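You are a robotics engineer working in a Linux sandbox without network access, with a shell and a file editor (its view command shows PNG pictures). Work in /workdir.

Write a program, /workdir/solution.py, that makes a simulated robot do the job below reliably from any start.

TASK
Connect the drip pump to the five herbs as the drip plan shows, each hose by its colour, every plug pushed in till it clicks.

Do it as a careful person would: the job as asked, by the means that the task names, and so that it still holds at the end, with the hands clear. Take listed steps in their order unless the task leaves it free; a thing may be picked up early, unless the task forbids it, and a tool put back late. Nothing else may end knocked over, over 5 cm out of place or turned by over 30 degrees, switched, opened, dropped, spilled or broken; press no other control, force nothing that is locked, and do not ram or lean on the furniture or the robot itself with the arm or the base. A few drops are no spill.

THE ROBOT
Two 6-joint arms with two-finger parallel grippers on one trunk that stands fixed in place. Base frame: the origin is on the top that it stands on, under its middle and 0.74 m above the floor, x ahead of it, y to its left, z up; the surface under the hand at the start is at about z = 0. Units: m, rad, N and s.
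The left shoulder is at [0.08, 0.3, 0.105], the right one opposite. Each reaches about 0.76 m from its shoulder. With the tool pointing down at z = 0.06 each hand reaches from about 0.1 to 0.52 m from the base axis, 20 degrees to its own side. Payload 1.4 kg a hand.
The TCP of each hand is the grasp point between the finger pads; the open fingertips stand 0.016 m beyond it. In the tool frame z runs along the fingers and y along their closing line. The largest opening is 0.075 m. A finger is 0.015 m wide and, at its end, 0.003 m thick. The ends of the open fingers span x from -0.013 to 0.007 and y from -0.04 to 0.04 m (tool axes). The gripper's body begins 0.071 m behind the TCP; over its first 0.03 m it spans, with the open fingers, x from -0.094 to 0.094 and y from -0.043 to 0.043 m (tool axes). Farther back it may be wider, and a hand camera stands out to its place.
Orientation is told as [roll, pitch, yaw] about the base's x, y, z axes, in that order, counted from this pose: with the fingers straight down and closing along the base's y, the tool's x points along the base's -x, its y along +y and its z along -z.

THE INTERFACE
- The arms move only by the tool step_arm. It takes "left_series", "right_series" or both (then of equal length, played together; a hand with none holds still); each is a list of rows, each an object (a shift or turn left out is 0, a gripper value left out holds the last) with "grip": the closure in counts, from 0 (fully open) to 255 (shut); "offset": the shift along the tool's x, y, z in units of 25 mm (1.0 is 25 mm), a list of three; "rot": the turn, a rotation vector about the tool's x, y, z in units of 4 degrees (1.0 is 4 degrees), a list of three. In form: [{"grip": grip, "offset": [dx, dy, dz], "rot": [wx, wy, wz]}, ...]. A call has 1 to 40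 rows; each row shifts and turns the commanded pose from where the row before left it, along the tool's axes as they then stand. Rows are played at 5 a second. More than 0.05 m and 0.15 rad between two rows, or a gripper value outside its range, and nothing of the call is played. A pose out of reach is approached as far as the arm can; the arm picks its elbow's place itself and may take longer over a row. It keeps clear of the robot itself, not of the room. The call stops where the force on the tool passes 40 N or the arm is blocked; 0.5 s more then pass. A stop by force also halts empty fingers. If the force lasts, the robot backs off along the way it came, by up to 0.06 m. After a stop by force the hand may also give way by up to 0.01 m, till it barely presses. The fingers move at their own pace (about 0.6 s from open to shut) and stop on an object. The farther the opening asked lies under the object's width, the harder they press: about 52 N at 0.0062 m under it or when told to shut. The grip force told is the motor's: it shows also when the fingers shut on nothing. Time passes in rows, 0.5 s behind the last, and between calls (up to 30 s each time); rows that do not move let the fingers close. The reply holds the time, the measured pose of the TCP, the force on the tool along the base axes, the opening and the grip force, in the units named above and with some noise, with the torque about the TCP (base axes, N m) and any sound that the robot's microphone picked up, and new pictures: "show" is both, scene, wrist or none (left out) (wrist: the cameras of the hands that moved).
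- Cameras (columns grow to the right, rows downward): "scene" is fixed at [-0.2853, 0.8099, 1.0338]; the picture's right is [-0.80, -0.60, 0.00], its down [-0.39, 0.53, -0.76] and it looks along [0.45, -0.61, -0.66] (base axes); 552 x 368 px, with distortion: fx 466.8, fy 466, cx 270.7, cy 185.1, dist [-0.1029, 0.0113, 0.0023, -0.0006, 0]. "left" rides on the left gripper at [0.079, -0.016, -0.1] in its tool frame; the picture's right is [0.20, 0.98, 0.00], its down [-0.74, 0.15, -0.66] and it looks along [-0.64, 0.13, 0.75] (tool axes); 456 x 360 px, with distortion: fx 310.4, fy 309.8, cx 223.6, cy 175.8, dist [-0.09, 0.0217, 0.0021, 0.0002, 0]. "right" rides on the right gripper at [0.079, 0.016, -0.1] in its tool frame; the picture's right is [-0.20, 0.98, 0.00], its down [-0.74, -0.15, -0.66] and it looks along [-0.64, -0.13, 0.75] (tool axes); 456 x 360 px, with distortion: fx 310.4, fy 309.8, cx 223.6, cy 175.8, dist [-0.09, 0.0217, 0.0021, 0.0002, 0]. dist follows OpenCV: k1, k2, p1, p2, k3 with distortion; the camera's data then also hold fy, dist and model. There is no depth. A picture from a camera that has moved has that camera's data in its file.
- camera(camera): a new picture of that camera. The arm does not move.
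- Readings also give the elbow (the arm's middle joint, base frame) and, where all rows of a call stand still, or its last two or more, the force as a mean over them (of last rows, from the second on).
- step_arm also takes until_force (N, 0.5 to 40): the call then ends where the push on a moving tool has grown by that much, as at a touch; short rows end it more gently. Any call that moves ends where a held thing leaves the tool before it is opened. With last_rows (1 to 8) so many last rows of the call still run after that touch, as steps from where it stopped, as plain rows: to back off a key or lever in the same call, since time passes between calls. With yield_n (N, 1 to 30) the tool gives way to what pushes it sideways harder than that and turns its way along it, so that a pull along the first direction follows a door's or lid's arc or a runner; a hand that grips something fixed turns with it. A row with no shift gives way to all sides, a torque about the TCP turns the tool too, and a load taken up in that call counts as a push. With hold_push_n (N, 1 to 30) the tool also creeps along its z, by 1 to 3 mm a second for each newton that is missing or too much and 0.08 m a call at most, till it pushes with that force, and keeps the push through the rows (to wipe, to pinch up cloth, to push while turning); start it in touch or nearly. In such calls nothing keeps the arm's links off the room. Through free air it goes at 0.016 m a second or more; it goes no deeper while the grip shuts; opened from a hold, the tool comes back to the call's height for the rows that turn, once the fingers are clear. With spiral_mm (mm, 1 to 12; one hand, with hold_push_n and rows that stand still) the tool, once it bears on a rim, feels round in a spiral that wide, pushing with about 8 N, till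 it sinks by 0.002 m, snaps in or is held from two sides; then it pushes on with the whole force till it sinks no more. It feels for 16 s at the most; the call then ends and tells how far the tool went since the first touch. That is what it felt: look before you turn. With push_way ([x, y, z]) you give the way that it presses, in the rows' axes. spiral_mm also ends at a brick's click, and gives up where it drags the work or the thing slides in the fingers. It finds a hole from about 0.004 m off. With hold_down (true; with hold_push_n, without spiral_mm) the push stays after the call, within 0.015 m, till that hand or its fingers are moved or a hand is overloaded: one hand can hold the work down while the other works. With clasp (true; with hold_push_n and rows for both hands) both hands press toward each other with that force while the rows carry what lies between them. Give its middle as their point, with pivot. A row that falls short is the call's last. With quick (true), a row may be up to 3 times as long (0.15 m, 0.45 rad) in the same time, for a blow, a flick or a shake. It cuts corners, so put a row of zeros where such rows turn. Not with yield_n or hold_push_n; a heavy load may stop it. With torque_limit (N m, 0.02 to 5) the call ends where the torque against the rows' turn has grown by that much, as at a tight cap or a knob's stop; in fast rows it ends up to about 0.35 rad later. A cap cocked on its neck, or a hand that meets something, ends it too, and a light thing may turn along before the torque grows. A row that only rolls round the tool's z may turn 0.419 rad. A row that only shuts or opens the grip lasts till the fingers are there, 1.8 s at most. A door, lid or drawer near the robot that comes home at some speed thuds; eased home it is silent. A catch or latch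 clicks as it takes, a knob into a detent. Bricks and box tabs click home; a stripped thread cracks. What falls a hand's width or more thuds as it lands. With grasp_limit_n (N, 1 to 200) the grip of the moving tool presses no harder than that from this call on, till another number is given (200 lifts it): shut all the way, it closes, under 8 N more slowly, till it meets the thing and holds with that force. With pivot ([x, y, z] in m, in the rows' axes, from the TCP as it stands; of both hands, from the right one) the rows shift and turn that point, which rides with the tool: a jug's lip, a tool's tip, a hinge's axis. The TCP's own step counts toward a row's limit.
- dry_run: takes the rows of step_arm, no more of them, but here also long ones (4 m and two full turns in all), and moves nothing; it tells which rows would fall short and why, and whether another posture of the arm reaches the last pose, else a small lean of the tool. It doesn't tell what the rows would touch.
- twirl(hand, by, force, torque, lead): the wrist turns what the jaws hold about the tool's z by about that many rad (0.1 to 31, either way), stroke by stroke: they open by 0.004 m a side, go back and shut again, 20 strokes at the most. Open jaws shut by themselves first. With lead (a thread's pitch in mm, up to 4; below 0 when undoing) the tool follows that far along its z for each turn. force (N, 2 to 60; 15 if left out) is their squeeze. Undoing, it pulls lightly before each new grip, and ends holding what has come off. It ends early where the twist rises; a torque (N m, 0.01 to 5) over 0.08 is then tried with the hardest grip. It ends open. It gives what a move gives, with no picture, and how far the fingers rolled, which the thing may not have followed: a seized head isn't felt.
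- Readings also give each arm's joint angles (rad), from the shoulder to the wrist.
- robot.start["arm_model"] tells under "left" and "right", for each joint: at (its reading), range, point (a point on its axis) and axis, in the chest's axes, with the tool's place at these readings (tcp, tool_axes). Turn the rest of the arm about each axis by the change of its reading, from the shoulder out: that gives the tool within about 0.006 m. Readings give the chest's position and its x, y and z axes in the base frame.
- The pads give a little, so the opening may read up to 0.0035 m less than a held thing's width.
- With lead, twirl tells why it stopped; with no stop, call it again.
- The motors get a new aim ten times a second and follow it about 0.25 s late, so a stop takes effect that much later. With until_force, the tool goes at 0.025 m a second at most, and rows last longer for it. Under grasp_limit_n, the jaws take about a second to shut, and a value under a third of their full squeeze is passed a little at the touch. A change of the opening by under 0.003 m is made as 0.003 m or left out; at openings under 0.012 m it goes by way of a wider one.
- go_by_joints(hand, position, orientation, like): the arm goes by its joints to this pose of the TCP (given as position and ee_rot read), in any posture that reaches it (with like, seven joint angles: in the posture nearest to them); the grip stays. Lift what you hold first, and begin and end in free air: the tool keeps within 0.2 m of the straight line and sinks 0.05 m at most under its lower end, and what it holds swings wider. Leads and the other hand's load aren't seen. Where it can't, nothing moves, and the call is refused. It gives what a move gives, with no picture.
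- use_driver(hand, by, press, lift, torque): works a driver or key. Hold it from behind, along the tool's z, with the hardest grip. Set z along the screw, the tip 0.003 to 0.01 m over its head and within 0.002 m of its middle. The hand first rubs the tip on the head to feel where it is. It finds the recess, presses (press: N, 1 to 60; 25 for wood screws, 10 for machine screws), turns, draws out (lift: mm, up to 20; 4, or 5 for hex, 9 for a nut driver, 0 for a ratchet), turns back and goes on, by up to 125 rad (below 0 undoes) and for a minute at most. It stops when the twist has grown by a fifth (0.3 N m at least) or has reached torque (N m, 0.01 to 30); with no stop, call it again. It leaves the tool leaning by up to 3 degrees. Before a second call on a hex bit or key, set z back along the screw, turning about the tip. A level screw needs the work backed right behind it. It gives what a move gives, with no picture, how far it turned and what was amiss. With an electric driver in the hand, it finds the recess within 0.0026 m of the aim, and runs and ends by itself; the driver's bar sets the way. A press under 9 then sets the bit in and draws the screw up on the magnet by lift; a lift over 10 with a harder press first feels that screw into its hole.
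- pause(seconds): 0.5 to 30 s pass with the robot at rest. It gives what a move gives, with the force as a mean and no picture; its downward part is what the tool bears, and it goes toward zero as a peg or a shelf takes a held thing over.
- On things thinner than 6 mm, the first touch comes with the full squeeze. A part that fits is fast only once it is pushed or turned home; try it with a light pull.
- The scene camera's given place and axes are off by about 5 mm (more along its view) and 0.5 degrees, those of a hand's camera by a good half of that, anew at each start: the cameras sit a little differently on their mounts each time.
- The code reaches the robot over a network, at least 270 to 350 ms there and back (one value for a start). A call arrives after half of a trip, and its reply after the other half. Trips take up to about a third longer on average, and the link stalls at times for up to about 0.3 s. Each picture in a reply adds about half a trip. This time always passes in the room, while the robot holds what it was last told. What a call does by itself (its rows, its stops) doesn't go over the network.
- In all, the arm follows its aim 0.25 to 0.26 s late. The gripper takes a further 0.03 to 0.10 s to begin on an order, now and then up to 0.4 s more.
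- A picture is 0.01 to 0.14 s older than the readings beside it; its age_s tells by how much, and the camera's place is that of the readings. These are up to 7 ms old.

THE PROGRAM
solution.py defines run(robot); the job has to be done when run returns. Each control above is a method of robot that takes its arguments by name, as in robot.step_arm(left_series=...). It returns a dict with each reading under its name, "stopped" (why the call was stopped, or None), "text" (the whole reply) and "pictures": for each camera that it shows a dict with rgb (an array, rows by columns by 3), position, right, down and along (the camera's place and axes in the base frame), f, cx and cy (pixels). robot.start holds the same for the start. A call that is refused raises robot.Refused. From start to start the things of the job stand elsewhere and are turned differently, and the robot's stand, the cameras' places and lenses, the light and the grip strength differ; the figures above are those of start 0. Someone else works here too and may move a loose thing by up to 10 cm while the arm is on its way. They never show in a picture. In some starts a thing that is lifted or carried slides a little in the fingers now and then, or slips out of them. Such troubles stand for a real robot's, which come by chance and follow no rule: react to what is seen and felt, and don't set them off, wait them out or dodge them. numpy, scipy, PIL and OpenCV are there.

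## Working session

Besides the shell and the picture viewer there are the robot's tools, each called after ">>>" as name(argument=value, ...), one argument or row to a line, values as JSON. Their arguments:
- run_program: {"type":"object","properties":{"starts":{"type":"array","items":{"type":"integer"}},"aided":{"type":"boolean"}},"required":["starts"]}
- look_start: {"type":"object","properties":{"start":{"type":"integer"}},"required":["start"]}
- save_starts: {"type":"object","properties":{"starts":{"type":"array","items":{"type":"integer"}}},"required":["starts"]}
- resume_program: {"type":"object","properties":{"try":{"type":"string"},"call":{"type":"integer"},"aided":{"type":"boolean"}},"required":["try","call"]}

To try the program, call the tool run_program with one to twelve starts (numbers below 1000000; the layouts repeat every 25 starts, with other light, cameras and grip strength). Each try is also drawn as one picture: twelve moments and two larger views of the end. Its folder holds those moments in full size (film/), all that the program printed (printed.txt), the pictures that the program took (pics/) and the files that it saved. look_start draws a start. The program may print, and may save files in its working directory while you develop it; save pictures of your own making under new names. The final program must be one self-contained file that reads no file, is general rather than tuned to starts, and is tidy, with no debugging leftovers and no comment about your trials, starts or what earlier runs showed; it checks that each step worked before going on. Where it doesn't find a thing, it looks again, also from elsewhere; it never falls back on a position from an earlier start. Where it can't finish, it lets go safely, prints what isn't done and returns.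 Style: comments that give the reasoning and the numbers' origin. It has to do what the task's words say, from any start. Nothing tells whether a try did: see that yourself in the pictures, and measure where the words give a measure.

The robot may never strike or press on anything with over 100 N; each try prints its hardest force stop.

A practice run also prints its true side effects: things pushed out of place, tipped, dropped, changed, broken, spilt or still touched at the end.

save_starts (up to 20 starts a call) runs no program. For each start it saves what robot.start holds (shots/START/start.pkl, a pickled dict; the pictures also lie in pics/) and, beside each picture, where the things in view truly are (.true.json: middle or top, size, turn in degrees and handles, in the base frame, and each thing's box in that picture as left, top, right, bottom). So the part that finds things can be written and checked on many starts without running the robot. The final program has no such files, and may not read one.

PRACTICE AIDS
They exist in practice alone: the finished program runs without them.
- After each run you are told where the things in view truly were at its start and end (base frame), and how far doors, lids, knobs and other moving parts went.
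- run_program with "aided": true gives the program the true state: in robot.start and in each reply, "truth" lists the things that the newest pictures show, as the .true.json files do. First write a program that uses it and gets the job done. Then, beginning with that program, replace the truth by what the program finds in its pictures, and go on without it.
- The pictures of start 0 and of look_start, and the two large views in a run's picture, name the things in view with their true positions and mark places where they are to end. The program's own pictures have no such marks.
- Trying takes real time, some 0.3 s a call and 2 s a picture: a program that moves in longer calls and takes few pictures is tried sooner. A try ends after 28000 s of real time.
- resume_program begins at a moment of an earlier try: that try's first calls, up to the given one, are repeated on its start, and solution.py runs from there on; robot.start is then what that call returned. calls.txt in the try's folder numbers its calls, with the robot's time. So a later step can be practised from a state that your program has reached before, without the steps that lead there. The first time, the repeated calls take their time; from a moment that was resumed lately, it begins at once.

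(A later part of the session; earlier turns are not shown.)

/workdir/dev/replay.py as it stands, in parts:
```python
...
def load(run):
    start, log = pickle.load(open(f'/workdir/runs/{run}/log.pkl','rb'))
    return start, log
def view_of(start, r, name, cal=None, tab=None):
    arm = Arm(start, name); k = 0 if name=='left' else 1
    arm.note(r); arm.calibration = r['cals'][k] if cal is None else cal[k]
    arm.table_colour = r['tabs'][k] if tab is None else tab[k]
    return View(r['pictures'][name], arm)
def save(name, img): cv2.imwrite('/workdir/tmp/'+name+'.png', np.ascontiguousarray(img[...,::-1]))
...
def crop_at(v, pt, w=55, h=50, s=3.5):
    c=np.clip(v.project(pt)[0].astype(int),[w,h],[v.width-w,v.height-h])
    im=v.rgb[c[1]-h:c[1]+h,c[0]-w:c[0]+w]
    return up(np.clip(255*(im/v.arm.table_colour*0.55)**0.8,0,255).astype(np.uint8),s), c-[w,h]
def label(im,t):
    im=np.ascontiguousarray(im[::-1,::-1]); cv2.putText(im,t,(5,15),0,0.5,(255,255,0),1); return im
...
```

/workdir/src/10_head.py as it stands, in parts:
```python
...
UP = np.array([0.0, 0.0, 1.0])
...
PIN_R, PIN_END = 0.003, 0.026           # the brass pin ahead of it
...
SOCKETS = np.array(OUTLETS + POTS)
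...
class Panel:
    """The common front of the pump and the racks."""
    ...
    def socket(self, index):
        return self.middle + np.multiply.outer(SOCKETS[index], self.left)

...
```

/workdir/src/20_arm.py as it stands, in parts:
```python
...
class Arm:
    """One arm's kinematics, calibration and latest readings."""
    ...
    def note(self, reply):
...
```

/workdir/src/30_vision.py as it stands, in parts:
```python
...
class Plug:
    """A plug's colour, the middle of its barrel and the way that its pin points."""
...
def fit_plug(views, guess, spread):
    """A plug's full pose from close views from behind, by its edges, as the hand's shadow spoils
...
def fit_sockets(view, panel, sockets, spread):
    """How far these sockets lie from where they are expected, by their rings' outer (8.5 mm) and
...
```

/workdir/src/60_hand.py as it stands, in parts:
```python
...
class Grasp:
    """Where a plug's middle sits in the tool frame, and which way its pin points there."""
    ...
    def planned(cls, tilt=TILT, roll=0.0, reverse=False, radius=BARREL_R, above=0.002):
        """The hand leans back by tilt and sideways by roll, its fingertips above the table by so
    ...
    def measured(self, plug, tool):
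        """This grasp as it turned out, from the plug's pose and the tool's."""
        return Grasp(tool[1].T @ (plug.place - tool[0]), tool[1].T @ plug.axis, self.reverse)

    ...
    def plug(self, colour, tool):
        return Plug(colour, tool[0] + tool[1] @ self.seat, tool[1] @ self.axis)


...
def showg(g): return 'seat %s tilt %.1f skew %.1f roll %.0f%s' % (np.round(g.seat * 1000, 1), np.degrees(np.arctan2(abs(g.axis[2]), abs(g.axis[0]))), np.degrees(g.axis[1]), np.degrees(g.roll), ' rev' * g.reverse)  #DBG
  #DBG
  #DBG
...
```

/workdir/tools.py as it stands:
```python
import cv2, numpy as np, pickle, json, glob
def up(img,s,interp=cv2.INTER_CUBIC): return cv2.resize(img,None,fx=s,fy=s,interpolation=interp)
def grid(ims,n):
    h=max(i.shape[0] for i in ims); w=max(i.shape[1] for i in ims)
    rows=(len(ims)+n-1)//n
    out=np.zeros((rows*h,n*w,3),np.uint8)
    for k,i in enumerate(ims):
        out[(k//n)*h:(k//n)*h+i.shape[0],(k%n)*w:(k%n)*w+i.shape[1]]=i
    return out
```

```bash
cd /workdir && grep -v "^     F [0-9]* .*\]  \[" runs/022_start5/printed.txt | cut -c1-170 | head -150
```

```text
lag [ 0.  1. -1.  1.  2.  0.]
lag [ 1. -0. -0.  1.  2.  1.]
fit [0.36 0.39] [0.42376241 0.0516551  0.05      ] -0.0005004293230193271
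plugs ['blue [312. 378.   8.] yaw 90 pitch 0.0 q 0.00', 'red [361. 293.   8.] yaw 95 pitch 0.0 q 0.00', 'blue [322. -86.   9.] yaw -85 pitch 0.0 q 0.00', 'green [ 271. -2
plan [(np.int32(271), np.int32(56), np.int32(266), np.int32(37))] [(np.int32(214), np.int32(196), np.int32(130), np.int32(27)), (np.int32(463), np.int32(194), np.int32(12
socket 6 red t 103
  found red [362. 293.   8.] yaw 93 pitch 0.0 q 0.00 match 0.90 0.48 0.55 moved 1
  take left seat [ 1.4  0.  13.9] tilt 25.0 skew 0.0 roll -12 -> red [270. 360.   8.] yaw 80 pitch 0.0 q 0.00 t 111
   seen ['red [360. 294.   8.] yaw 93 pitch 0.0 q 0.00']
   fit  red [360. 295.   7.] yaw 92 pitch -1.1 q 0.53
      settle [ 3.5 -0.  -1.9] [-0.3 -0.7  0.2] [-1. -3. 11.]
   miss [ 3.5 -0.  -1.9] gap 0.015
   expect  seat [ 2.9  0.  15.8] tilt 26.5 skew 0.0 roll 0
  found red [269. 366.   8.] yaw 91 pitch 0.0 q 0.00 match 0.90 0.41 0.69 moved 6
  take left seat [-1.8  0.  15.7] tilt 41.0 skew 0.0 roll 0 -> 6 t 132
   seen ['red [270. 368.   8.] yaw 91 pitch 0.0 q 0.00']
   fit  red [270. 367.  10.] yaw 91 pitch -0.8 q 0.52
   miss [ 0.5 -0.6 -0.1] gap 0.0146
   expect  seat [-1.2  0.  14.8] tilt 42.1 skew 0.0 roll 0
   in hand seat [-1.3  1.  15.9] tilt 45.1 skew 1.4 roll 0 q 0.47 ring [ 0.  -0.9 -0. ] q 0.76
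   spiral stopped in row 3 (left hand): it sank and bears again, or is tip [ 8.1  1.8 -3.3] twist [-0.1  1.5 -0.1] 
Trying again: the left arm stopped: stopped in row 3 (left hand): the arm was blocked; the commanded pose is now the measured one.
  found red [368. 391.   8.] yaw 47 pitch 0.0 q 0.00 match 0.83 0.17 0.41 moved 63
  take left seat [-1.8  0.  15.7] tilt 41.0 skew 0.0 roll 0 -> 6 t 181
   seen ['red [370. 393.   8.] yaw 42 pitch 0.0 q 0.00']
   fit  red [370. 394.   7.] yaw 44 pitch -5.1 q 0.50
      settle [ 4.9 -0.2 -0.2] [-0.5 -1.   0.4] [-6. -3. 12.]
   miss [ 4.9 -0.2 -0.2] gap 0.0152
   expect  seat [-2.  0. 16.] tilt 46.6 skew 0.0 roll 0
      settle [-3.3 -0.3 -2. ] [0.  0.9 0.4] [-0. -0.  2.]
   in hand seat [-5.2  1.7 16.8] tilt 48.3 skew 0.5 roll 0 q 0.46 ring [-0.1 -0.3  0.1] q 0.61
   spiral stopped in row 3 (left hand): it sank and bears again, or is tip [16.   1.8 -1.1] twist [-0.   1.9 -0.3] 
     F 28 tip [19.1  1.5  1.6] twist [ 0.1 -0.9  2.1] heard: snap [-0.4 -0.2  0.4]
     F 3 tip [18.8  2.5  0.8] twist [-0.  -0.2  1.1] heard: snap [-0.3 -0.2 -0. ]
socket 2 red t 225
  found red [333.  -7.   8.] yaw -59 pitch 0.0 q 0.00 match 0.91 0.55 0.56 moved 49
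  take left seat [-1.8  0.  15.7] tilt 41.0 skew 0.0 roll 0 -> 2 t 229
   seen ['red [336.  -8.   8.] yaw -58 pitch 0.0 q 0.00']
   fit  red [335.  -7.   9.] yaw -57 pitch -1.3 q 0.62
   miss [-0.6  0.7 -0.1] gap 0.016
   expect  seat [-1.  0. 15.] tilt 42.4 skew 0.0 roll 0
   in hand seat [-1.3  0.9 14. ] tilt 42.0 skew -0.3 roll 0 q 0.52 ring [-0.   0.7  0.2] q 0.62
   spiral None tip [13.7  0.4 -1.6] twist [ 6.4  6.3 -2.4] 
   in hand seat [-1.2  0.5 14.3] tilt 41.4 skew -0.2 roll 0 q 0.53 ring [ 0.4 -0.1  0.2] q 0.72
   spiral stopped in row 3 (left hand): it sank and bears again, or is tip [11.9  0.2 -1.2] twist [ 3.9  5.5 -1.8] 
     F 28 tip [14.6  0.2 -0.1] twist [ 0.5 -0.8  1.9] heard: snap [ 0.5 -1.   0.8]
     F 3 tip [15.2  0.8  0.9] twist [ 0.6 -1.4  1.3] heard: snap [ 0.3 -0.5  0.3]
socket 9 green t 307
  found green [ 271. -269.    8.] yaw -93 pitch 0.0 q 0.00 match 0.88 0.71 0.56 moved 0
  take right seat [-0.1  0.  17.7] tilt 41.0 skew 0.0 roll -18 -> 9 t 315
   seen ['green [ 280. -260.    8.] yaw -94 pitch 0.0 q 0.00']
Trying again: the green plug does not lie where it can be taken like this.
  found green [ 271. -268.    8.] yaw -93 pitch 0.0 q 0.00 match 0.88 0.72 0.50 moved 0
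  take right seat [-0.1  0.  17.7] tilt 41.0 skew 0.0 roll -18 -> 9 t 325
   seen ['green [ 280. -261.    8.] yaw -94 pitch 0.0 q 0.00']
Trying again: the green plug does not lie where it can be taken like this.
  found green [ 272. -268.    8.] yaw -93 pitch 0.0 q 0.00 match 0.89 0.73 0.60 moved 0
  take right seat [-0.1  0.  17.7] tilt 41.0 skew 0.0 roll -18 -> 9 t 335
   seen ['green [ 280. -261.    8.] yaw -94 pitch 0.0 q 0.00']
Trying again: the green plug does not lie where it can be taken like this.
  found green [ 272. -268.    8.] yaw -93 pitch 0.0 q 0.00 match 0.88 0.69 0.53 moved 0
  take right seat [ 0.7  0.  12.3] tilt 25.0 skew 0.0 roll 0 -> green [ 290. -260.    8.] yaw -60 pitch 0.0 q 0.00 t 345
   seen ['green [ 280. -264.    8.] yaw -93 pitch 0.0 q 0.00']
   fit  green [ 280. -266.    8.] yaw -93 pitch -3.4 q 0.46
   miss [-0.7 -0.2 -1.5] gap 0.0148
   expect  seat [ 1.4  0.  13.6] tilt 28.4 skew 0.0 roll 0
  found green [ 287. -264.    8.] yaw -71 pitch 0.0 q 0.00 match 0.88 0.61 0.56 moved 5
  take right seat [-1.8  0.  15.7] tilt 41.0 skew 0.0 roll 0 -> 9 t 365
   seen ['green [ 295. -257.    8.] yaw -68 pitch 0.0 q 0.00']
   fit  green [ 295. -259.    8.] yaw -70 pitch -1.8 q 0.42
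   miss [-0.3 -0.2 -0.4] gap 0.0148
   expect  seat [-1.9  0.  15.7] tilt 43.1 skew 0.0 roll 0
      settle [-3.3  0.3 -1.9] [-0.2  0.9 -0.1] [-0.  1.  2.]
   in hand seat [-1.4  0.1 15.3] tilt 42.5 skew 0.5 roll 0 q 0.42 ring [ 0.3  1.1 -1.8] q 0.70
   spiral stopped in row 3 (right hand): it sank and bears again, or i tip [11.7 -1.  -0.3] twist [-0.9  2.6  0.1] heard: snap
     F 3 tip [12.  -1.7  0.3] twist [-0.2  0.2  0. ] heard: snap [ 0.1 -0.1 -0. ]
socket 4 green t 397
  found green [336. 157.   8.] yaw 70 pitch 0.0 q 0.00 match 0.90 0.51 0.56 moved 4
  take right seat [-1.8  0.  15.7] tilt 41.0 skew 0.0 roll 0 -> 4 t 404
   seen ['green [335. 162.   8.] yaw 67 pitch 0.0 q 0.00']
   fit  green [335. 161.   9.] yaw 67 pitch -1.9 q 0.47
   miss [-0.5 -1.1 -1.3] gap 0.0152
   expect  seat [ 0.4  0.  15.5] tilt 43.2 skew 0.0 roll 0
   in hand seat [ 2.5 -0.9 12.2] tilt 39.9 skew -0.5 roll 0 q 0.43 ring [ 0.2 -0.2 -0.8] q 0.56
Trying again: the green plug sits badly in the fingers.
  found green [418.  66.   8.] yaw -6 pitch 0.0 q 0.00 match 0.76 0.00 0.65 moved 123
  tug right green [331.  72.   3.] yaw -7 pitch -0.0 q 0.00 seat [ 3.7  0.  13.8] tilt 15.0 skew 0.0 roll 0
Trying again: the green hose is not where it was seen.
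  tug right green [339.  78.   3.] yaw -7 pitch -0.0 q 0.00 seat [ 3.7  0.  13.8] tilt 15.0 skew 0.0 roll 0
Trying again: the green hose is not where it was seen.
  found green [416.  63.   8.] yaw -5 pitch 0.0 q 0.00 match 0.72 0.00 0.60 moved 43
  tug right green [330.  73.   3.] yaw -7 pitch -0.0 q 0.00 seat [ 3.7  0.  13.8] tilt 15.0 skew 0.0 roll 0
Trying again: the green hose is not where it was seen.
  tug right green [338.  79.   3.] yaw -7 pitch -0.0 q 0.00 seat [ 3.7  0.  13.8] tilt 15.0 skew 0.0 roll 0
Trying again: the green hose is not where it was seen.
  found green [419.  63.   8.] yaw -5 pitch 0.0 q 0.00 match 0.71 0.00 0.73 moved 42
  tug right green [331.  73.   3.] yaw -7 pitch -0.0 q 0.00 seat [ 3.7  0.  13.8] tilt 15.0 skew 0.0 roll 0
Trying again: the green hose is not where it was seen.
  tug right green [329.  79.   3.] yaw -3 pitch -0.0 q 0.00 seat [ 3.7  0.  13.8] tilt 15.0 skew 0.0 roll 0
Trying again: the green hose is not where it was seen.
socket 5 blue t 613
  found blue [324. 378.   8.] yaw 88 pitch 0.0 q 0.00 match 0.89 0.39 0.61 moved 11
  take left seat [-0.9  0.  16.9] tilt 41.0 skew 0.0 roll -10 -> 5 t 620
   seen ['blue [322. 379.   8.] yaw 88 pitch 0.0 q 0.00']
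   fit  blue [322. 378.   8.] yaw 90 pitch -2.0 q 0.43
   miss [ 2.4  0.  -1.3] gap 0.0152
   expect  seat [ 0.6  0.  17.8] tilt 43.4 skew 0.0 roll 0
      settle [-2.5 -0.7 -1.7] [-0.5  0.9  0.2] [-0.  0.  2.]
   in hand seat [ 0.9  0.7 16.6] tilt 46.1 skew 0.4 roll 0 q 0.42 ring [ 0.2  1.5 -0.4] q 0.71
   spiral stopped in row 3 (left hand): it sank and bears again, or is tip [ 8.3 -0.7 -3.8] twist [-0.8  6.   1.2] 
     F 28 tip [12.7  0.4 -0.4] twist [0.1 1.6 0.3] heard: snap [-0.2 -0.1 -0.4]
     F 3 tip [12.4  1.1 -1.1] twist [-0.3  0.4  0.2] heard: snap [-0.1 -0.3 -0.5]
socket 0 blue t 674
  found blue [296.  50.   8.] yaw -77 pitch 0.0 q 0.00 match 0.63 0.45 0.65 moved 50
  take left seat [-1.8  0.  15.7] tilt 41.0 skew 0.0 roll 0 -> 0 t 678
   seen ['blue [298.  48.   8.] yaw -78 pitch 0.0 q 0.00']
   fit  blue [299.  47.   9.] yaw -76 pitch 2.9 q 0.32
      settle [-4.8  5.2 -5.6] [1.6 1.4 0.4] [-1.  1.  7.]
   miss [-4.8  5.2 -5.6] gap 0.0
Trying again: the fingers did not close on the blue plug alone.
  found blue [263.  67.   8.] yaw -85 pitch 0.0 q 0.00 match 0.92 0.59 0.57 moved 38
  take left seat [-1.8  0.  15.7] tilt 41.0 skew 0.0 roll 0 -> 0 t 693
   seen ['blue [264.  66.   8.] yaw -85 pitch 0.0 q 0.00']
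   fit  blue [264.  67.  10.] yaw -86 pitch 1.1 q 0.52
      settle [ 3.3 -2.4  0.6] [-0.3 -1.  -0.5] [-2.  2.  5.]
   miss [ 3.3 -2.4  0.6] gap 0.0156
   expect  seat [-2.3  0.  16.6] tilt 40.2 skew 0.0 roll 0
      settle [-2.   2.7 -1. ] [ 0.4  0.7 -0.1] [ 0. -1.  1.]
   in hand seat [-2.5  1.2 17.3] tilt 45.7 skew 0.4 roll 0 q 0.50 ring [0.1 0.4 0.1] q 0.65
   spiral stopped in row 3 (left hand): it sank and bears again, or is tip [ 8.9  0.7 -4. ] twist [ 0.5  2.1 -0.9] 
     F 28 tip [14.4  0.1 -2. ] twist [-0.8  0.5 -1. ] heard: snap [ 1.  -0.6 -0.5]
     F 3 tip [14.5 -1.6 -2.2] twist [ 0.2 -0.4 -0.8] heard: snap [ 0.9 -0.5 -0.2]
socket 7 white t 738
  found white [231. 202.   8.] yaw 92 pitch 0.0 q 0.00 match 0.90 0.59 0.61 moved 3
  take right seat [ 0.7  0.  12.3] tilt 25.0 skew 0.0 roll 0 -> white [230. 200.   8.] yaw 40 pitch 0.0 q 0.00 t 742
   seen ['white [228. 212.   8.] yaw 88 pitch 0.0 q 0.00']
   fit  white [228. 207.  11.] yaw 91 pitch 0.7 q 0.59
   miss [ 0.8  1.9 -1.8] gap 0.0148
   expect  seat [ 0.1  0.  14.5] tilt 24.3 skew 0.0 roll 0
  found white [235. 202.   8.] yaw 58 pitch 0.0 q 0.00 match 0.90 0.51 0.52 moved 5
  take left seat [-0.9  0.  16.9] tilt 41.0 skew 0.0 roll 10 -> 7 t 772
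   seen ['white [234. 207.   8.] yaw 59 pitch 0.0 q 0.00']
   fit  white [233. 201.   9.] yaw 57 pitch -2.6 q 0.50
      settle [ 1.9 -2.4 -1.4] [-0.8 -0.4 -0. ] [-1.  0.  4.]
   miss [ 1.9 -2.4 -1.4] gap 0.0152
   expect  seat [ 0.6  0.  16.5] tilt 44.4 skew 0.0 roll 0
      settle [-3.   1.6 -2.3] [0.5 1.  0.2] [-0. -1.  2.]
   in hand seat [ 0.8  0.4 14.8] tilt 42.9 skew 0.0 roll 0 q 0.60 ring [ 0.5 -0.2 -0.2] q 0.67
   spiral None tip [ -1.4  -1.7 -18.8] twist [ 3.5 14.3 -2.3] 
   in hand seat [ 1.2  0.6 13.7] tilt 42.2 skew 0.4 roll 0 q 0.61 ring [ 0.2 -1.6  0.2] q 0.74
```

```bash
cd /workdir && cat > dev/low.py <<'E'
# usage: low.py RUN[,RUN..] tags ncols slice : enlarged crops around the fingertips
exec(open('/workdir/dev/replay.py').read())
import sys
tags=sys.argv[2].split(','); n=int(sys.argv[3]); sel=eval('slice(%s)'%sys.argv[4]) if len(sys.argv)>4 else slice(None)
ims=[]
for run in sys.argv[1].split(','):
    start,log=load(run); mine=[]
    for i,r in enumerate(log):
        for name,p in r['pictures'].items():
            if r['tag'] in tags and name!='scene': mine.append((i,r,name))
    for i,r,name in mine[sel]:
        v=view_of(start,r,name)
        im,o=crop_at(v,v.tool[0]+v.tool[1]@[0,0,0.016],60,60,2.5)
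        ims.append(label(im,f"{run[-7:]} {i} {r['tag']} {name[0]}"))
print(len(ims)); save('p',grid(ims,n))
E
python dev/low.py 022_start14,022_start18 near,low 5
```

```text
11
```

View /workdir/tmp/p.png

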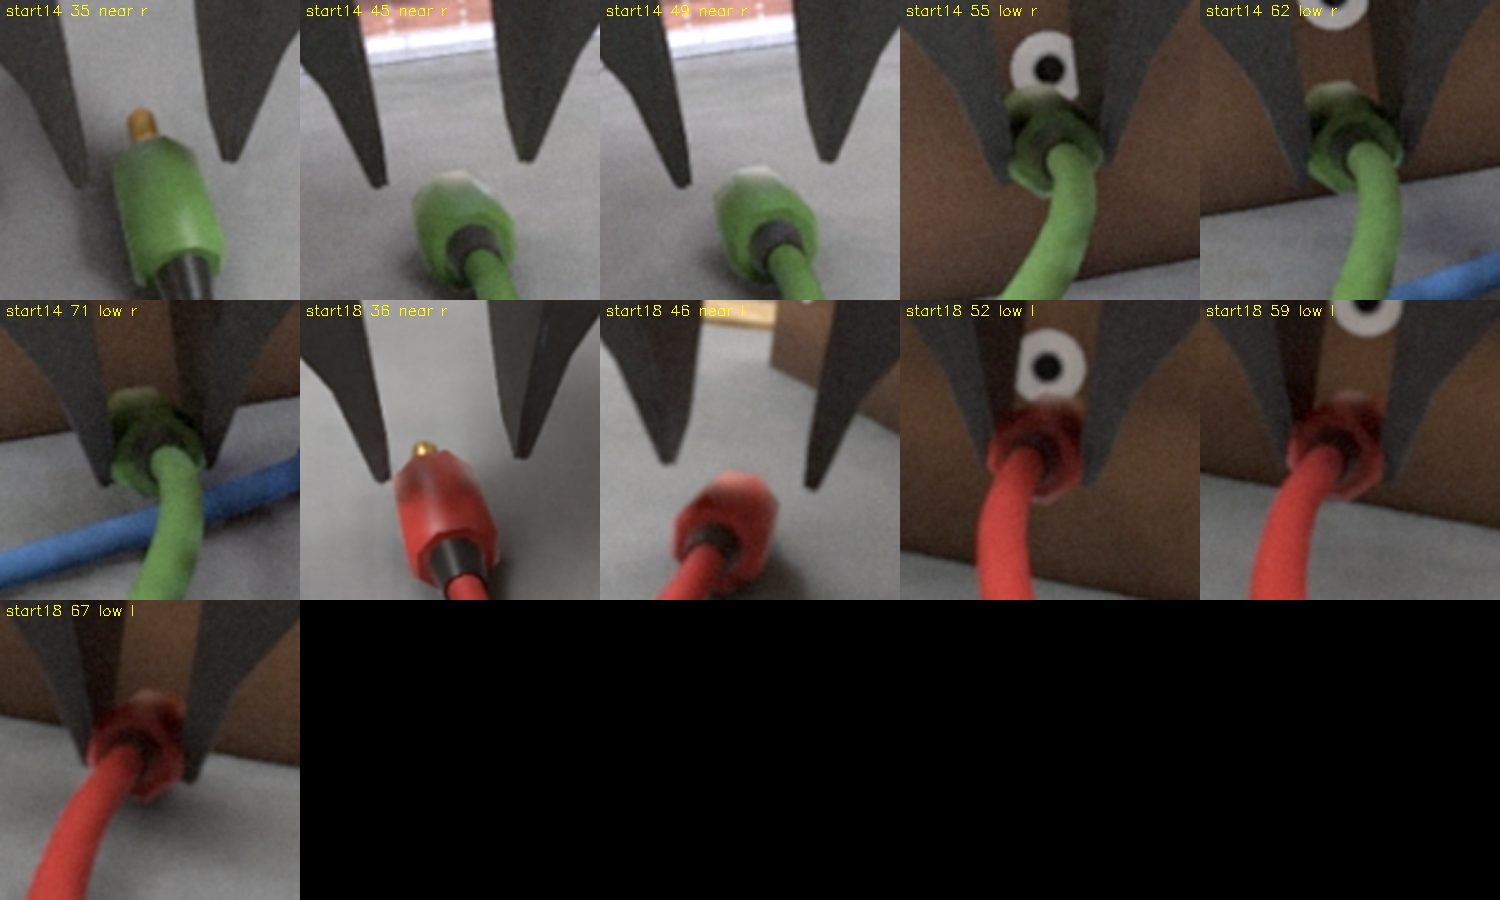

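```bash
cd /workdir && cat > dev/lowset.py <<'E'
# builds tmp/lowset.pkl: every 'low' picture of aided runs with the true plug pose
exec(open('/workdir/dev/replay.py').read())
import sys
items=[]
for d in sorted(sum((glob.glob(f'/workdir/runs/{p}_*') for p in sys.argv[1:]),[])):
    run=d.split('/')[-1]
    try: start,log=load(run)
    except Exception as e: print(run,e); continue
    st={k:v for k,v in start.items() if k!='pictures'}
    near=None
    for i,r in enumerate(log):
        for name,p in r['pictures'].items():
            if name=='scene' or r['tag'] not in('low','lifted'): continue
            v=view_of(start,r,name)
            T=r.get('truth',[])
            P=[t for t in T if 'plug' in t['name']]
            if not P: print('no truth',run,i); continue
            t=min(P,key=lambda t:np.linalg.norm(np.array(t['centre'])-v.tool[0]-[0.012,0,-0.01]))
            c=np.array(t['centre']); colour=t['name'].split()[0]
            if np.linalg.norm(c-v.tool[0])>0.045: print('far',run,i); continue
            H=[h for h in T if h['name']==colour+' hose']
            axis=None
            if H:
                e=np.array(min(H[0]['corners'],key=lambda e:np.linalg.norm(c-e))); axis=(c-e); L=np.linalg.norm(axis); axis/=L
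            items.append(dict(run=run,i=i,name=name,start=st,r=dict(r,pictures={name:p}),colour=colour,centre=c,axis=axis,L=L if H else None,t=t))
pickle.dump(items,open('/workdir/tmp/lowset.pkl','wb')); print(len(items)); print(items[0]['t'], [np.round(i['L'],4) for i in items[:8] if i['L']])
E
python dev/lowset.py 022
cat > tmp/b.py <<'E'
exec(open('/workdir/dev/replay.py').read())
items=pickle.load(open('tmp/lowset.pkl','rb'))
for it in items:
    v=view_of(it['start'],it['r'],it['name']); P=Panel(*it['r']['panel'])
    g=Grasp.planned()
    p=fit_plug([v],g.plug(it['colour'],v.tool),np.array([0.003, 0.0008, 0.002, 0.015, 0.06]))
    k=np.linalg.norm(P.socket(slice(None))-v.tool[0],axis=1).argmin()
    off,q=fit_sockets(v,P,P.socket(k)[None],np.array([0.001,0.003,0.003]))
    y0=round(P.middle[1]/0.05)*0.05
    shift=np.array([0.4305,y0+SOCKETS[k],0.05])-(P.socket(k)+off)
    a=it['axis'] if it['axis'] is not None else np.full(3,np.nan)
    mid=it['centre']-0.0035*a-shift
    tip=mid+PIN_END*a
    gt=g.measured(Plug('',mid,a),v.tool)
    print(it['run'][-7:],it['i'],it['name'][0],it['colour'][:3],k,'q %.2f'%p.quality,'mid err',np.round((p.place-mid)*1000,1),'tip err',np.round((p.place+PIN_END*p.axis-tip)*1000,1)[1:],'ang',np.round(np.degrees(p.axis-a)[1:],1),'true',showg(gt)[:44])
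E
python tmp/b.py
```

```text
42
{'name': 'blue plug', 'centre': [0.397, 0.374, 0.038], 'size': [0.016, 0.016, 0.047], 'yaw': 85.0, 'tilt': 92, 'foot_top_z': [0.026, 0.049]} [np.float64(0.021), np.float64(0.0211), np.float64(0.022), np.float64(0.022), np.float64(0.022), np.float64(0.021), np.float64(0.0221), np.float64(0.022)]
_start0 81 l blu 5 q 0.38 mid err [ 3.   1.  -0.9] tip err [ 2.1 -3. ] ang [ 2.4 -4.6] true seat [ 0.2 -0.5 15.8] tilt 40.8 skew -2.1 ro
start11 50 l red 6 q 0.54 mid err [ 7.5  1.6 -0. ] tip err [ 1.9 -0.7] ang [ 0.7 -1.5] true seat [3.5 0.2 8.2] tilt 42.6 skew 0.4 roll 0
start11 68 l red 2 q 0.46 mid err [3.5 1.9 0.2] tip err [ 2.2 -0.2] ang [ 0.7 -0.8] true seat [-1.7 -0.5 14.6] tilt 39.8 skew 0.3 rol
start11 111 r gre 9 q 0.44 mid err [-0.9 -0.   1. ] tip err [-0.5  0.8] ang [-1.1 -0.5] true seat [-0.3  0.1 17.4] tilt 41.2 skew 0.3 rol
start11 119 r gre 9 q 0.42 mid err [ 0.5 -0.4  0.7] tip err [-1.3  0.9] ang [-2.2  0.4] true seat [-0.1  0.2 17.3] tilt 41.7 skew 2.2 rol
start11 127 r gre 9 q 0.43 mid err [-0.2  0.3  1.5] tip err [0.2 2.7] ang [-0.3  2.6] true seat [ 0.1 -0.1 16.9] tilt 44.2 skew -0.1 ro
start11 145 r gre 9 q 0.49 mid err [ 3.6 -0.1 -1.7] tip err [ 0.1 -4.5] ang [ 0.3 -6.2] true seat [ 0.8 -0.5 11.9] tilt 39.5 skew 0.3 rol
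start11 193 r gre 4 q 0.48 mid err [ 1.5 -0.4 -0.1] tip err [-1.  -2.3] ang [-1.3 -4.8] true seat [-0.  -0.5 13.2] tilt 41.5 skew 0.2 rol
start11 243 l blu 5 q 0.44 mid err [ 3.2  0.6 -1.3] tip err [ 0.6 -3.6] ang [-0.  -5.2] true seat [-1.  -0.2 15. ] tilt 39.4 skew 0.2 rol
start11 272 l blu 0 q 0.44 mid err [5.  1.1 0.7] tip err [-0.7  0.4] ang [-4.1 -0.7] true seat [ 1.9 -0.1 13.1] tilt 40.6 skew 3.0 rol
start11 297 l whi 7 q 0.63 mid err [-0.2  1.1  1.2] tip err [1.1 0.6] ang [ 0.1 -1.1] true seat [ 2.4 -1.  19. ] tilt 39.6 skew 0.4 rol
start11 315 l whi 3 q 0.62 mid err [0.6 1.2 0.9] tip err [1.4 0.6] ang [ 0.4 -0.5] true seat [ 1.2 -1.  12.8] tilt 40.9 skew -0.0 ro
start14 55 r gre 9 q 0.38 mid err [ 2.8 -1.3 -1.2] tip err [-1.6 -4.5] ang [-0.6 -7.4] true seat [-1.2  0.5 15.1] tilt 37.8 skew -0.5 ro
start14 62 r gre 9 q 0.46 mid err [ 1.4 -0.5  1.2] tip err [-0.2  0.7] ang [ 0.6 -1. ] true seat [-0.6  0.1 15.1] tilt 39.5 skew -0.7 ro
start14 71 r gre 9 q 0.40 mid err [ 0.8 -0.1  1.5] tip err [0.4 1.5] ang [1.2 0.2] true seat [-0.3 -0.1 15.7] tilt 41.0 skew -1.0 ro
start18 52 l red 6 q 0.38 mid err [ 1.   0.5 -0.7] tip err [ 0.9 -2.5] ang [ 1.  -3.9] true seat [-0.   0.4 15.4] tilt 42.5 skew -0.3 ro
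start18 59 l red 6 q 0.38 mid err [ 1.2 -0.1  1. ] tip err [-0.1  0.2] ang [ 0.1 -1.8] true seat [ 0.6  0.8 15.2] tilt 41.3 skew -0.2 ro
start18 67 l red 6 q 0.37 mid err [3.4 0.4 1.2] tip err [1.  1.2] ang [ 1.4 -0. ] true seat [-0.1  0.6 16.3] tilt 42.2 skew -1.3 ro
_start3 52 l red 6 q 0.30 mid err [9.5 1.6 4.4] tip err [ 2.2 11.8] ang [ 1.3 16.3] true seat [2.5 0.2 7.8] tilt 52.9 skew 0.1 roll 0
_start3 70 l red 2 q 0.49 mid err [ 9.5  1.4 -1.4] tip err [ 1.6 -2.1] ang [ 0.5 -1.5] true seat [3.8 0.  9.1] tilt 41.0 skew -0.2 roll 
_start3 99 r gre 9 q 0.54 mid err [ 0.3 -0.4  0.6] tip err [-1.5  0.1] ang [-2.5 -1.2] true seat [ 1.1  0.1 16.7] tilt 40.8 skew 2.8 rol
_start3 107 r gre 9 q 0.53 mid err [-0.  -0.6  1.3] tip err [-1.2  1.6] ang [-1.3  0.7] true seat [ 1.4  0.1 16.9] tilt 42.2 skew 0.3 rol
_start3 128 r gre 4 q 0.42 mid err [ 0.7 -2.7  1. ] tip err [13.5 -2.7] ang [35.7 -8.1] true seat [ 0.5  2.2 13.6] tilt 27.4 skew -37.2 r
_start3 245 r blu 0 q 0.33 mid err [12.9 -1.8 -3.2] tip err [-1.4  4.5] ang [ 1.  16.9] true seat [7.6 0.2 3.9] tilt 61.3 skew -2.6 roll 
_start3 253 r blu 0 q 0.35 mid err [13.3 -1.7  2.7] tip err [-2.7 12. ] ang [-2.3 20.6] true seat [7.8 1.3 4.9] tilt 59.1 skew 0.7 roll 0
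_start3 273 r blu 0 q 0.42 mid err [11.8 -0.8  4. ] tip err [-1.8 13.3] ang [-2.3 20.6] true seat [8.1 0.3 4.5] tilt 56.1 skew 0.6 roll 0
_start5 49 l red 6 q 0.47 mid err [ 4.1  1.2 -0.5] tip err [ 2.8 -1.6] ang [ 3.6 -2.5] true seat [ 1.  -0.2 13.4] tilt 42.3 skew -2.3 ro
_start5 77 l red 6 q 0.46 mid err [ 8.2  1.2 -0.1] tip err [ 1.4 -0.6] ang [ 0.3 -1.1] true seat [ 0.2  0.5 10.8] tilt 47.1 skew 0.1 rol
_start5 103 l red 2 q 0.52 mid err [4.9 0.7 1.1] tip err [-0.5  1.6] ang [-2.5  1. ] true seat [ 2.7  0.3 12. ] tilt 42.9 skew 2.3 rol
_start5 112 l red 2 q 0.53 mid err [4.2 1.5 0.5] tip err [1.5 0.9] ang [-0.1  0.8] true seat [ 2.2 -0.9 12. ] tilt 42.1 skew -0.2 ro
_start5 154 r gre 9 q 0.42 mid err [ 0.2 -0.4  1.3] tip err [-0.1  0.6] ang [ 0.6 -1.5] true seat [-0.3  0.5 16. ] tilt 41.0 skew -0.1 ro
_start5 173 r gre 4 q 0.43 mid err [ 3.4 -3.5  0.8] tip err [11.2 -1.5] ang [32.3 -5. ] true seat [ 5.2  2.6 10.9] tilt 32.4 skew -32.8 r
_start5 247 l blu 5 q 0.41 mid err [ 0.  -0.   1.1] tip err [-0.1 -0.3] ang [-0.2 -3.1] true seat [ 1.7  0.5 15.3] tilt 38.2 skew 0.0 rol
_start5 283 l blu 0 q 0.50 mid err [ 3.4  1.  -1. ] tip err [ 1.2 -3.4] ang [ 0.5 -5.2] true seat [-0.3  0.1 14. ] tilt 40.6 skew -0.1 ro
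_start5 323 l whi 7 q 0.60 mid err [0.7 0.3 0.8] tip err [-0.9  0.6] ang [-2.5 -0.5] true seat [ 1.7  0.1 15.1] tilt 42.3 skew 2.5 rol
_start5 330 l whi 7 q 0.60 mid err [0.2 0.4 0.8] tip err [0.4 0.2] ang [-0.  -1.2] true seat [ 1.4  0.1 14.7] tilt 40.7 skew -0.0 ro
_start5 355 l whi 7 q 0.60 mid err [2.3 1.4 0.4] tip err [ 2.8 -0.6] ang [ 3.1 -2.2] true seat [ 4.1 -0.6  8.5] tilt 44.1 skew -2.4 ro
_start5 373 l whi 3 q 0.66 mid err [1.5 0.3 1.3] tip err [0.4 1.5] ang [0.2 0.3] true seat [ 4.9 -0.   9.6] tilt 41.6 skew -0.2 ro
_start5 385 l whi 3 q 0.65 mid err [1.6 0.1 0.7] tip err [0.1 0.7] ang [-0.2 -0.1] true seat [ 2.7 -0.2 11.4] tilt 41.4 skew -0.3 ro
_start5 392 l whi 3 q 0.64 mid err [0.2 0.5 0.7] tip err [0.8 0.6] ang [ 0.7 -0.3] true seat [ 2.1  0.2 13. ] tilt 41.9 skew -0.6 ro
_start5 419 l yel 8 q 0.63 mid err [1.  0.2 1.4] tip err [0.4 1.1] ang [ 0.3 -0.6] true seat [ 3.3  0.2 11. ] tilt 39.8 skew -0.3 ro
_start5 436 r yel 1 q 0.67 mid err [ 3.2 -0.1  1.2] tip err [0.5 2.1] ang [1.4 2. ] true seat [ 3.  -0.1 13.5] tilt 42.0 skew -2.1 ro
```

```bash
cd /workdir && cat > tmp/c.py <<'E'
exec(open('/workdir/dev/replay.py').read())
items=pickle.load(open('tmp/lowset.pkl','rb'))
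ims=[]
for it in items:
    if (it['run'][-2:],it['i']) in (('t3',52),('t3',70),('t3',128),('t3',245),('t3',273),('t5',173),('11',50),('t5',77),('t0',81),('11',145)):
        v=view_of(it['start'],it['r'],it['name'])
        im,o=crop_at(v,v.tool[0]+v.tool[1]@[0,0,0.016],60,60,2.5)
        ims.append(label(im,f"{it['run'][-7:]} {it['i']} y{it['t']['yaw']} t{it['t'].get('tilt')}"))
save('p',grid(ims,5))
E
python tmp/c.py; grep -v "^     F [0-9]* .*\]  \[" runs/022_start3/printed.txt | cut -c1-150 | sed -n 6,50p
```

```text
socket 6 red t 107
  found red [373. 295.   8.] yaw 86 pitch 0.0 q 0.00 match 0.90 0.26 0.46 moved 1
  take left seat [ 1.4  0.  13.9] tilt 25.0 skew 0.0 roll -12 -> red [330. 300.   8.] yaw 40 pitch 0.0 q 0.00 t 114
   seen ['red [374. 294.   8.] yaw 86 pitch 0.0 q 0.00']
   fit  red [374. 295.   6.] yaw 84 pitch -1.5 q 0.51
      settle [ 3.5 -0.7 -1.4] [-0.3 -0.9  0.1] [-1. -3.  9.]
   miss [ 3.5 -0.7 -1.4] gap 0.015
   expect  seat [ 2.3  0.  15.3] tilt 26.7 skew 0.0 roll 0
  found red [321. 314.   8.] yaw 71 pitch 0.0 q 0.00 match 0.85 0.29 0.29 moved 17
  take left seat [-1.8  0.  15.7] tilt 41.0 skew 0.0 roll 0 -> 6 t 135
   seen []
Trying again: the red plug is not where it was seen.
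  found red [322. 314.   8.] yaw 71 pitch 0.0 q 0.00 match 0.86 0.29 0.30 moved 1
  take left seat [-1.8  0.  15.7] tilt 41.0 skew 0.0 roll 0 -> 6 t 143
   seen ['red [321. 320.   8.] yaw 60 pitch 0.0 q 0.00']
   fit  red [320. 321.   8.] yaw 64 pitch -8.4 q 0.51
   miss [ 1.7 -1.5  0.3] gap 0.0147
   expect  seat [-1.6  0.  15.1] tilt 49.6 skew 0.0 roll 0
      settle [-2.9  0.4 -3. ] [ 0.6  1.  -0.2] [-0. -1.  2.]
   in hand seat [-2.6  1.2 13.2] tilt 52.5 skew 0.1 roll 0 q 0.43 ring [ 0.4 -0.4 -0.2] q 0.35
   spiral stopped in row 3 (left hand): it sank and bears again, or is tip [19.4  2.3 -0.7] twist [0.  1.6 0.3] heard: snap
     F 3 tip [19.   0.9 -1. ] twist [-0.3  0.3  0.2] heard: snap [ 0.1 -0.1 -0.1]
socket 2 red t 177
  found red [ 262. -125.    8.] yaw -78 pitch 0.0 q 0.00 match 0.84 0.46 0.59 moved 10
  take left seat [-1.8  0.  15.7] tilt 41.0 skew 0.0 roll 0 -> 2 t 182
   seen ['red [ 267. -130.    8.] yaw -79 pitch 0.0 q 0.00']
   fit  red [ 267. -130.    8.] yaw -78 pitch 0.6 q 0.54
   miss [-0.   0.3 -0.1] gap 0.0154
   expect  seat [-1.3  0.  15.5] tilt 40.7 skew 0.0 roll 0
   in hand seat [-2.   1.2 16. ] tilt 42.8 skew -0.1 roll 0 q 0.48 ring [ 0.1 -0.  -0.9] q 0.58
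   spiral stopped in row 3 (left hand): it sank and bears again, or is tip [14.4  0.7 -2.5] twist [ 0.7  2.8 -1.9] 
     F 28 tip [21.4  4.3 -3. ] twist [-0.   1.6  0.8] heard: snap [ 0.8 -1.   0.6]
     F 3 tip [20.8  2.  -1.8] twist [ 0.1 -0.7  0.4] heard: snap [ 0.7 -0.7  0.5]
socket 9 green t 228
  found green [ 365. -330.    8.] yaw -80 pitch 0.0 q 0.00 match 0.88 0.63 0.51 moved 1
  take right seat [-0.1  0.  17.7] tilt 41.0 skew 0.0 roll 18 -> 9 t 235
   seen ['green [ 365. -327.    8.] yaw -79 pitch 0.0 q 0.00']
   fit  green [ 366. -331.    6.] yaw -77 pitch -1.8 q 0.50
      settle [ 4.3  0.7 -1.3] [ 1.  -0.9 -0.5] [-5.  6. 14.]
   miss [ 4.3  0.7 -1.3] gap 0.0154
   expect  seat [ 1.7  0.  18. ] tilt 43.5 skew 0.0 roll 0
      settle [-5.1 -1.9 -2.2] [-0.8  1.4  0.3] [-3.  1. -1.]
   in hand seat [ 0.6 -0.3 16.4] tilt 42.0 skew 0.3 roll 0 q 0.54 ring [ 0.3 -2.8 -0.8] q 0.64
   spiral None tip [ -1.9  -2.1 -18.8] twist [ 2.7 14.2 -0. ] 
   in hand seat [ 0.5 -0.2 16.2] tilt 41.9 skew 1.0 roll 0 q 0.53 ring [ 0.4 -0.4 -0.5] q 0.68
```

View /workdir/tmp/p.png

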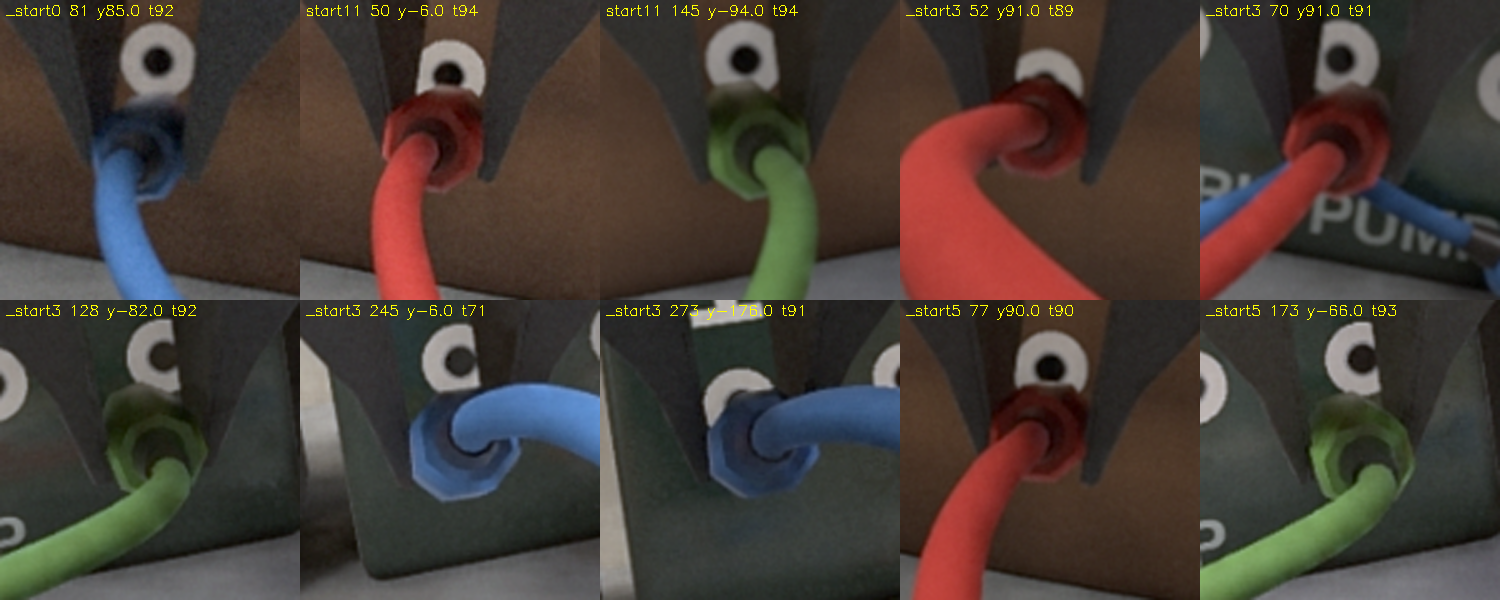

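```bash
cd /workdir
cat > tmp/c.py <<'E'
exec(open('/workdir/dev/replay.py').read())
import sys
for run in sys.argv[1:]:
    start,log=load(run); out=[]
    for i,r in enumerate(log):
        if r['tag'] not in ('down','shut','carry','low'): continue
        if r['tag']=='down' or r['tag']=='shut':
            name='left' if r['left_position'][2]<r['right_position'][2] else 'right'
        arm=Arm(start,name); arm.note(r); arm.calibration=r['cals'][name=='right']
        pl,ax=arm.pose; P=Panel(*r['panel'])
        T=[t for t in r.get('truth',[]) if 'plug' in t['name']]
        if not T: continue
        shift=np.array([0.4305-P.middle[0],round(P.middle[1]/0.05)*0.05-P.middle[1],0])
        t=min(T,key=lambda t:np.linalg.norm(t['centre']-shift-pl-ax@[-0.004,0,0.018]))
        s=ax.T@(t['centre']-shift-pl)
        fw=s@[-0.755,0,0.656]-0.0035; upv=s@[-0.656,0,-0.755]
        if r['tag']=='down': out.append('\n%s %d %s %s'%(run[-7:],i,name[0],t['name'][:3]))
        out.append('%s %.0f/%.0f/%s g%.1f'%(r['tag'][:2],fw*1000,upv*1000,t.get('tilt'),arm.opening*1000) if r['tag']!='down' else 'do %.0f/%.0f/%s'%(fw*1000,upv*1000,t.get('tilt')))
    print(' | '.join(out))
E
python tmp/c.py 022_start3 022_start5 022_start11 | cut -c1-200
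```

```text
_start3 36 l red | do 6/-11/90 | sh 7/-10/90 g15.0 | 
_start3 47 l red | do 3/-8/80 | sh 3/-8/80 g14.7 | ca 2/-7/87 g14.7 | lo 2/-8/90 g14.7 | lo 2/-8/89 g14.7 | lo 2/-8/89 g14.7 | 
_start3 66 l red | do 4/-10/91 | sh 4/-10/90 g15.4 | ca 3/-9/89 g15.4 | lo 3/-9/91 g15.4 | lo 3/-9/91 g15.4 | 
_start3 95 r gre | do 10/-14/90 | sh 10/-13/90 g15.4 | lo 11/-12/93 g15.4 | lo 10/-13/92 g15.4 | lo 10/-13/92 g15.4 | lo 10/-13/91 g15.4 | lo 10/-13/91 g15.4 | 
_start3 124 r gre | do 9/-10/90 | sh 10/-10/90 g15.4 | ca 8/-9/91 g15.4 | lo 8/-9/92 g15.4 | lo 8/-9/92 g15.4 | 
_start3 229 l blu | do 7/-11/81 | sh 15/-17/66 g14.7 | ca 10/-28/47 g14.3 | ca 10/-28/48 g14.3 | 
_start3 241 r blu | do -2/-10/71 | sh -4/-9/71 g14.7 | ca -3/-9/70 g14.7 | lo -4/-9/71 g14.7 | lo -4/-9/71 g14.7 | lo -3/-10/89 g14.7 | lo -3/-10/89 g14.7 | lo -4/-10/91 g14.7 | lo -4/-10/91 g14.7

_start5 36 l red | do 6/-13/90 | sh 5/-12/90 g15.0 | 
_start5 45 l red | do 10/-13/90 | sh 9/-12/90 g14.6 | ca 7/-10/91 g14.6 | lo 8/-11/92 g14.6 | lo 8/-11/92 g14.6 | 
_start5 72 l red | do 8/-8/83 | sh 8/-9/84 g15.2 | ca 7/-9/88 g15.2 | lo 7/-9/90 g15.2 | lo 7/-9/90 g15.2 | lo 7/-9/90 g15.2 | 
_start5 99 l red | do 8/-11/89 | sh 7/-11/89 g16.0 | ca 7/-11/90 g16.0 | lo 6/-11/91 g16.0 | lo 6/-11/91 g16.0 | lo 6/-11/91 g16.0 | lo 6/-11/91 g16.0 | 
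_start5 140 r gre | do 11/-9/90 | sh 10/-9/90 g14.8 | 
_start5 149 r gre | do 13/-11/90 | sh 13/-10/90 g14.8 | ca 11/-10/91 g14.8 | lo 11/-10/93 g14.6 | lo 11/-10/93 g14.6 | lo 11/-10/93 g14.6 | 
_start5 169 r gre | do 4/-13/90 | sh 3/-12/90 g15.2 | ca 3/-11/93 g15.2 | lo 2/-10/93 g15.2 | lo 2/-10/93 g15.2 | 
_start5 242 l blu | do 10/-14/90 | sh 10/-14/90 g15.2 | ca 9/-13/92 g15.2 | lo 8/-12/94 g15.2 | lo 8/-12/94 g15.2 | lo 8/-12/94 g15.2 | 
_start5 270 l blu | do -25/-16/90 | sh -28/-15/90 g0.0 | sh -26/-14/90 g22.2 | 
_start5 278 l blu | do 12/-11/90 | sh 13/-12/90 g15.6 | ca 11/-10/89 g15.6 | lo 9/-10/91 g15.4 | lo 9/-10/90 g15.4 | lo 9/-10/90 g15.4 | 
_start5 308 r whi | do 6/-14/90 | sh 6/-14/90 g14.8 | 
_start5 318 l whi | do 9/-15/90 | sh 9/-15/90 g15.2 | ca 8/-13/92 g15.2 | lo 8/-12/94 g15.2 | lo 8/-12/94 g15.2 | lo 8/-12/94 g15.2 | lo 8/-12/92 g15.2 | lo 8/-12/92 g15.2 | 
_start5 350 l whi | do 2/-10/86 | sh 3/-10/86 g14.8 | ca 2/-10/92 g14.6 | lo 2/-9/94 g14.6 | lo 2/-10/94 g14.6 | lo 2/-10/94 g14.6 | 
_start5 369 l whi | do 5/-13/90 | sh 5/-13/90 g14.8 | ca 3/-11/93 g14.6 | lo 3/-11/94 g14.6 | lo 3/-11/94 g14.6 | 
_start5 381 l whi | do 8/-13/90 | sh 7/-13/90 g14.6 | ca 5/-11/89 g14.6 | lo 5/-11/90 g14.6 | lo 5/-11/90 g14.6 | lo 7/-11/91 g14.6 | lo 7/-11/91 g14.6 | 
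_start5 415 l yel | do 8/-14/90 | sh 7/-14/90 g14.8 | ca 4/-12/89 g14.6 | lo 5/-11/90 g14.6 | lo 5/-11/90 g14.6 | 
_start5 432 r yel | do 8/-16/90 | sh 7/-16/90 g15.2 | ca 7/-13/90 g15.2 | lo 7/-13/93 g15.2 | lo 7/-13/93 g15.2

start11 36 l red | do 5/-12/90 | sh 4/-11/90 g15.1 | 
start11 45 l red | do 2/-12/87 | sh 1/-11/87 g14.8 | ca 1/-9/92 g14.9 | lo 1/-8/95 g14.8 | lo 1/-9/94 g14.8 | lo 1/-9/94 g14.8 | 
start11 63 l red | do 11/-9/90 | sh 11/-9/91 g16.0 | ca 9/-9/89 g16.0 | lo 9/-10/90 g16.0 | lo 11/-10/90 g16.0 | lo 11/-10/90 g16.0 | 
start11 87 l gre | do 7/-10/90 | sh 7/-10/90 g14.6 | 
start11 97 l gre | do 9/-9/90 | sh 8/-10/90 g14.6 | 
start11 107 r gre | do 15/-13/89 | sh 15/-12/89 g15.4 | ca 13/-13/90 g15.4 | lo 13/-13/92 g15.4 | lo 13/-13/92 g15.4 | lo 13/-13/90 g15.2 | lo 13/-13/90 g15.2 | lo 13/-13/90 g15.1 | lo 13/-13/90 g15.1
start11 140 r gre | do 9/-13/90 | sh 8/-12/90 g14.6 | ca 8/-10/92 g14.6 | lo 8/-11/94 g14.6 | lo 9/-10/94 g14.6 | lo 9/-10/94 g14.6 | 
start11 161 r gre | do 4/-13/90 | sh 5/-13/90 g14.9 | ca 3/-11/91 g14.6 | lo 4/-12/92 g14.6 | lo 4/-12/91 g14.6 | 
start11 174 r gre | do 9/-12/89 | sh 9/-13/89 g16.0 | ca 8/-10/94 g15.8 | lo 7/-9/94 g15.8 | lo 7/-11/95 g15.8 | lo 8/-11/94 g15.8 | 
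start11 188 r gre | do 9/-11/88 | sh 8/-12/89 g15.8 | ca 10/-10/92 g15.7 | lo 9/-9/93 g15.7 | lo 9/-10/92 g15.7 | lo 9/-10/92 g15.7 | 
start11 229 l blu | do 7/-10/92 | sh 7/-10/91 g14.8 | 
start11 238 l blu | do 13/-11/91 | sh 13/-11/91 g14.8 | ca 9/-10/90 g14.6 | lo 8/-9/94 g14.6 | lo 8/-9/93 g14.6 | lo 8/-9/93 g14.6 | 
start11 267 l blu | do 11/-14/90 | sh 11/-13/90 g14.8 | ca 6/-10/91 g14.6 | lo 6/-11/94 g14.6 | lo 6/-11/93 g14.6 | lo 6/-11/93 g14.6 | 
start11 293 l whi | do 12/-19/90 | sh 11/-19/90 g15.2 | ca 9/-16/90 g15.2 | lo 9/-15/92 g15.2 | lo 9/-15/92 g15.2 | 
start11 310 l whi | do 10/-12/90 | sh 9/-13/90 g14.8 | ca 7/-9/90 g14.8 | lo 7/-9/91 g14.8 | lo 7/-10/91 g14.8 | lo 7/-10/91 g14.8
```

```bash
cd /workdir && cat > tmp/c.py <<'E'
exec(open('/workdir/dev/replay.py').read())
ims=[]
for run,i in (('022_start14',35),('022_start18',36),('022_start5',307),('022_start3',245),('022_start5',436),('022_start5',373)):
    start,log=load(run)
    while not [k for k in log[i]['pictures'] if k!='scene']: i-=1
    r=log[i]; name=list(r['pictures'])[0]
    v=view_of(start,r,name)
    pt=v.tool[0]+v.tool[1]@[0,0,0.016] - (0.024*UP if r['tag']=='near' else 0)
    im,o=crop_at(v,pt,42 if r['tag']=='near' else 32,48 if r['tag']=='near' else 36,5 if r['tag']=='near' else 6.6)
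    ims.append(label(im,f"{run[-7:]} {i} {r['tag']}"))
save('p',grid(ims,3))
E
python tmp/c.py
```

```text
(no output)
```

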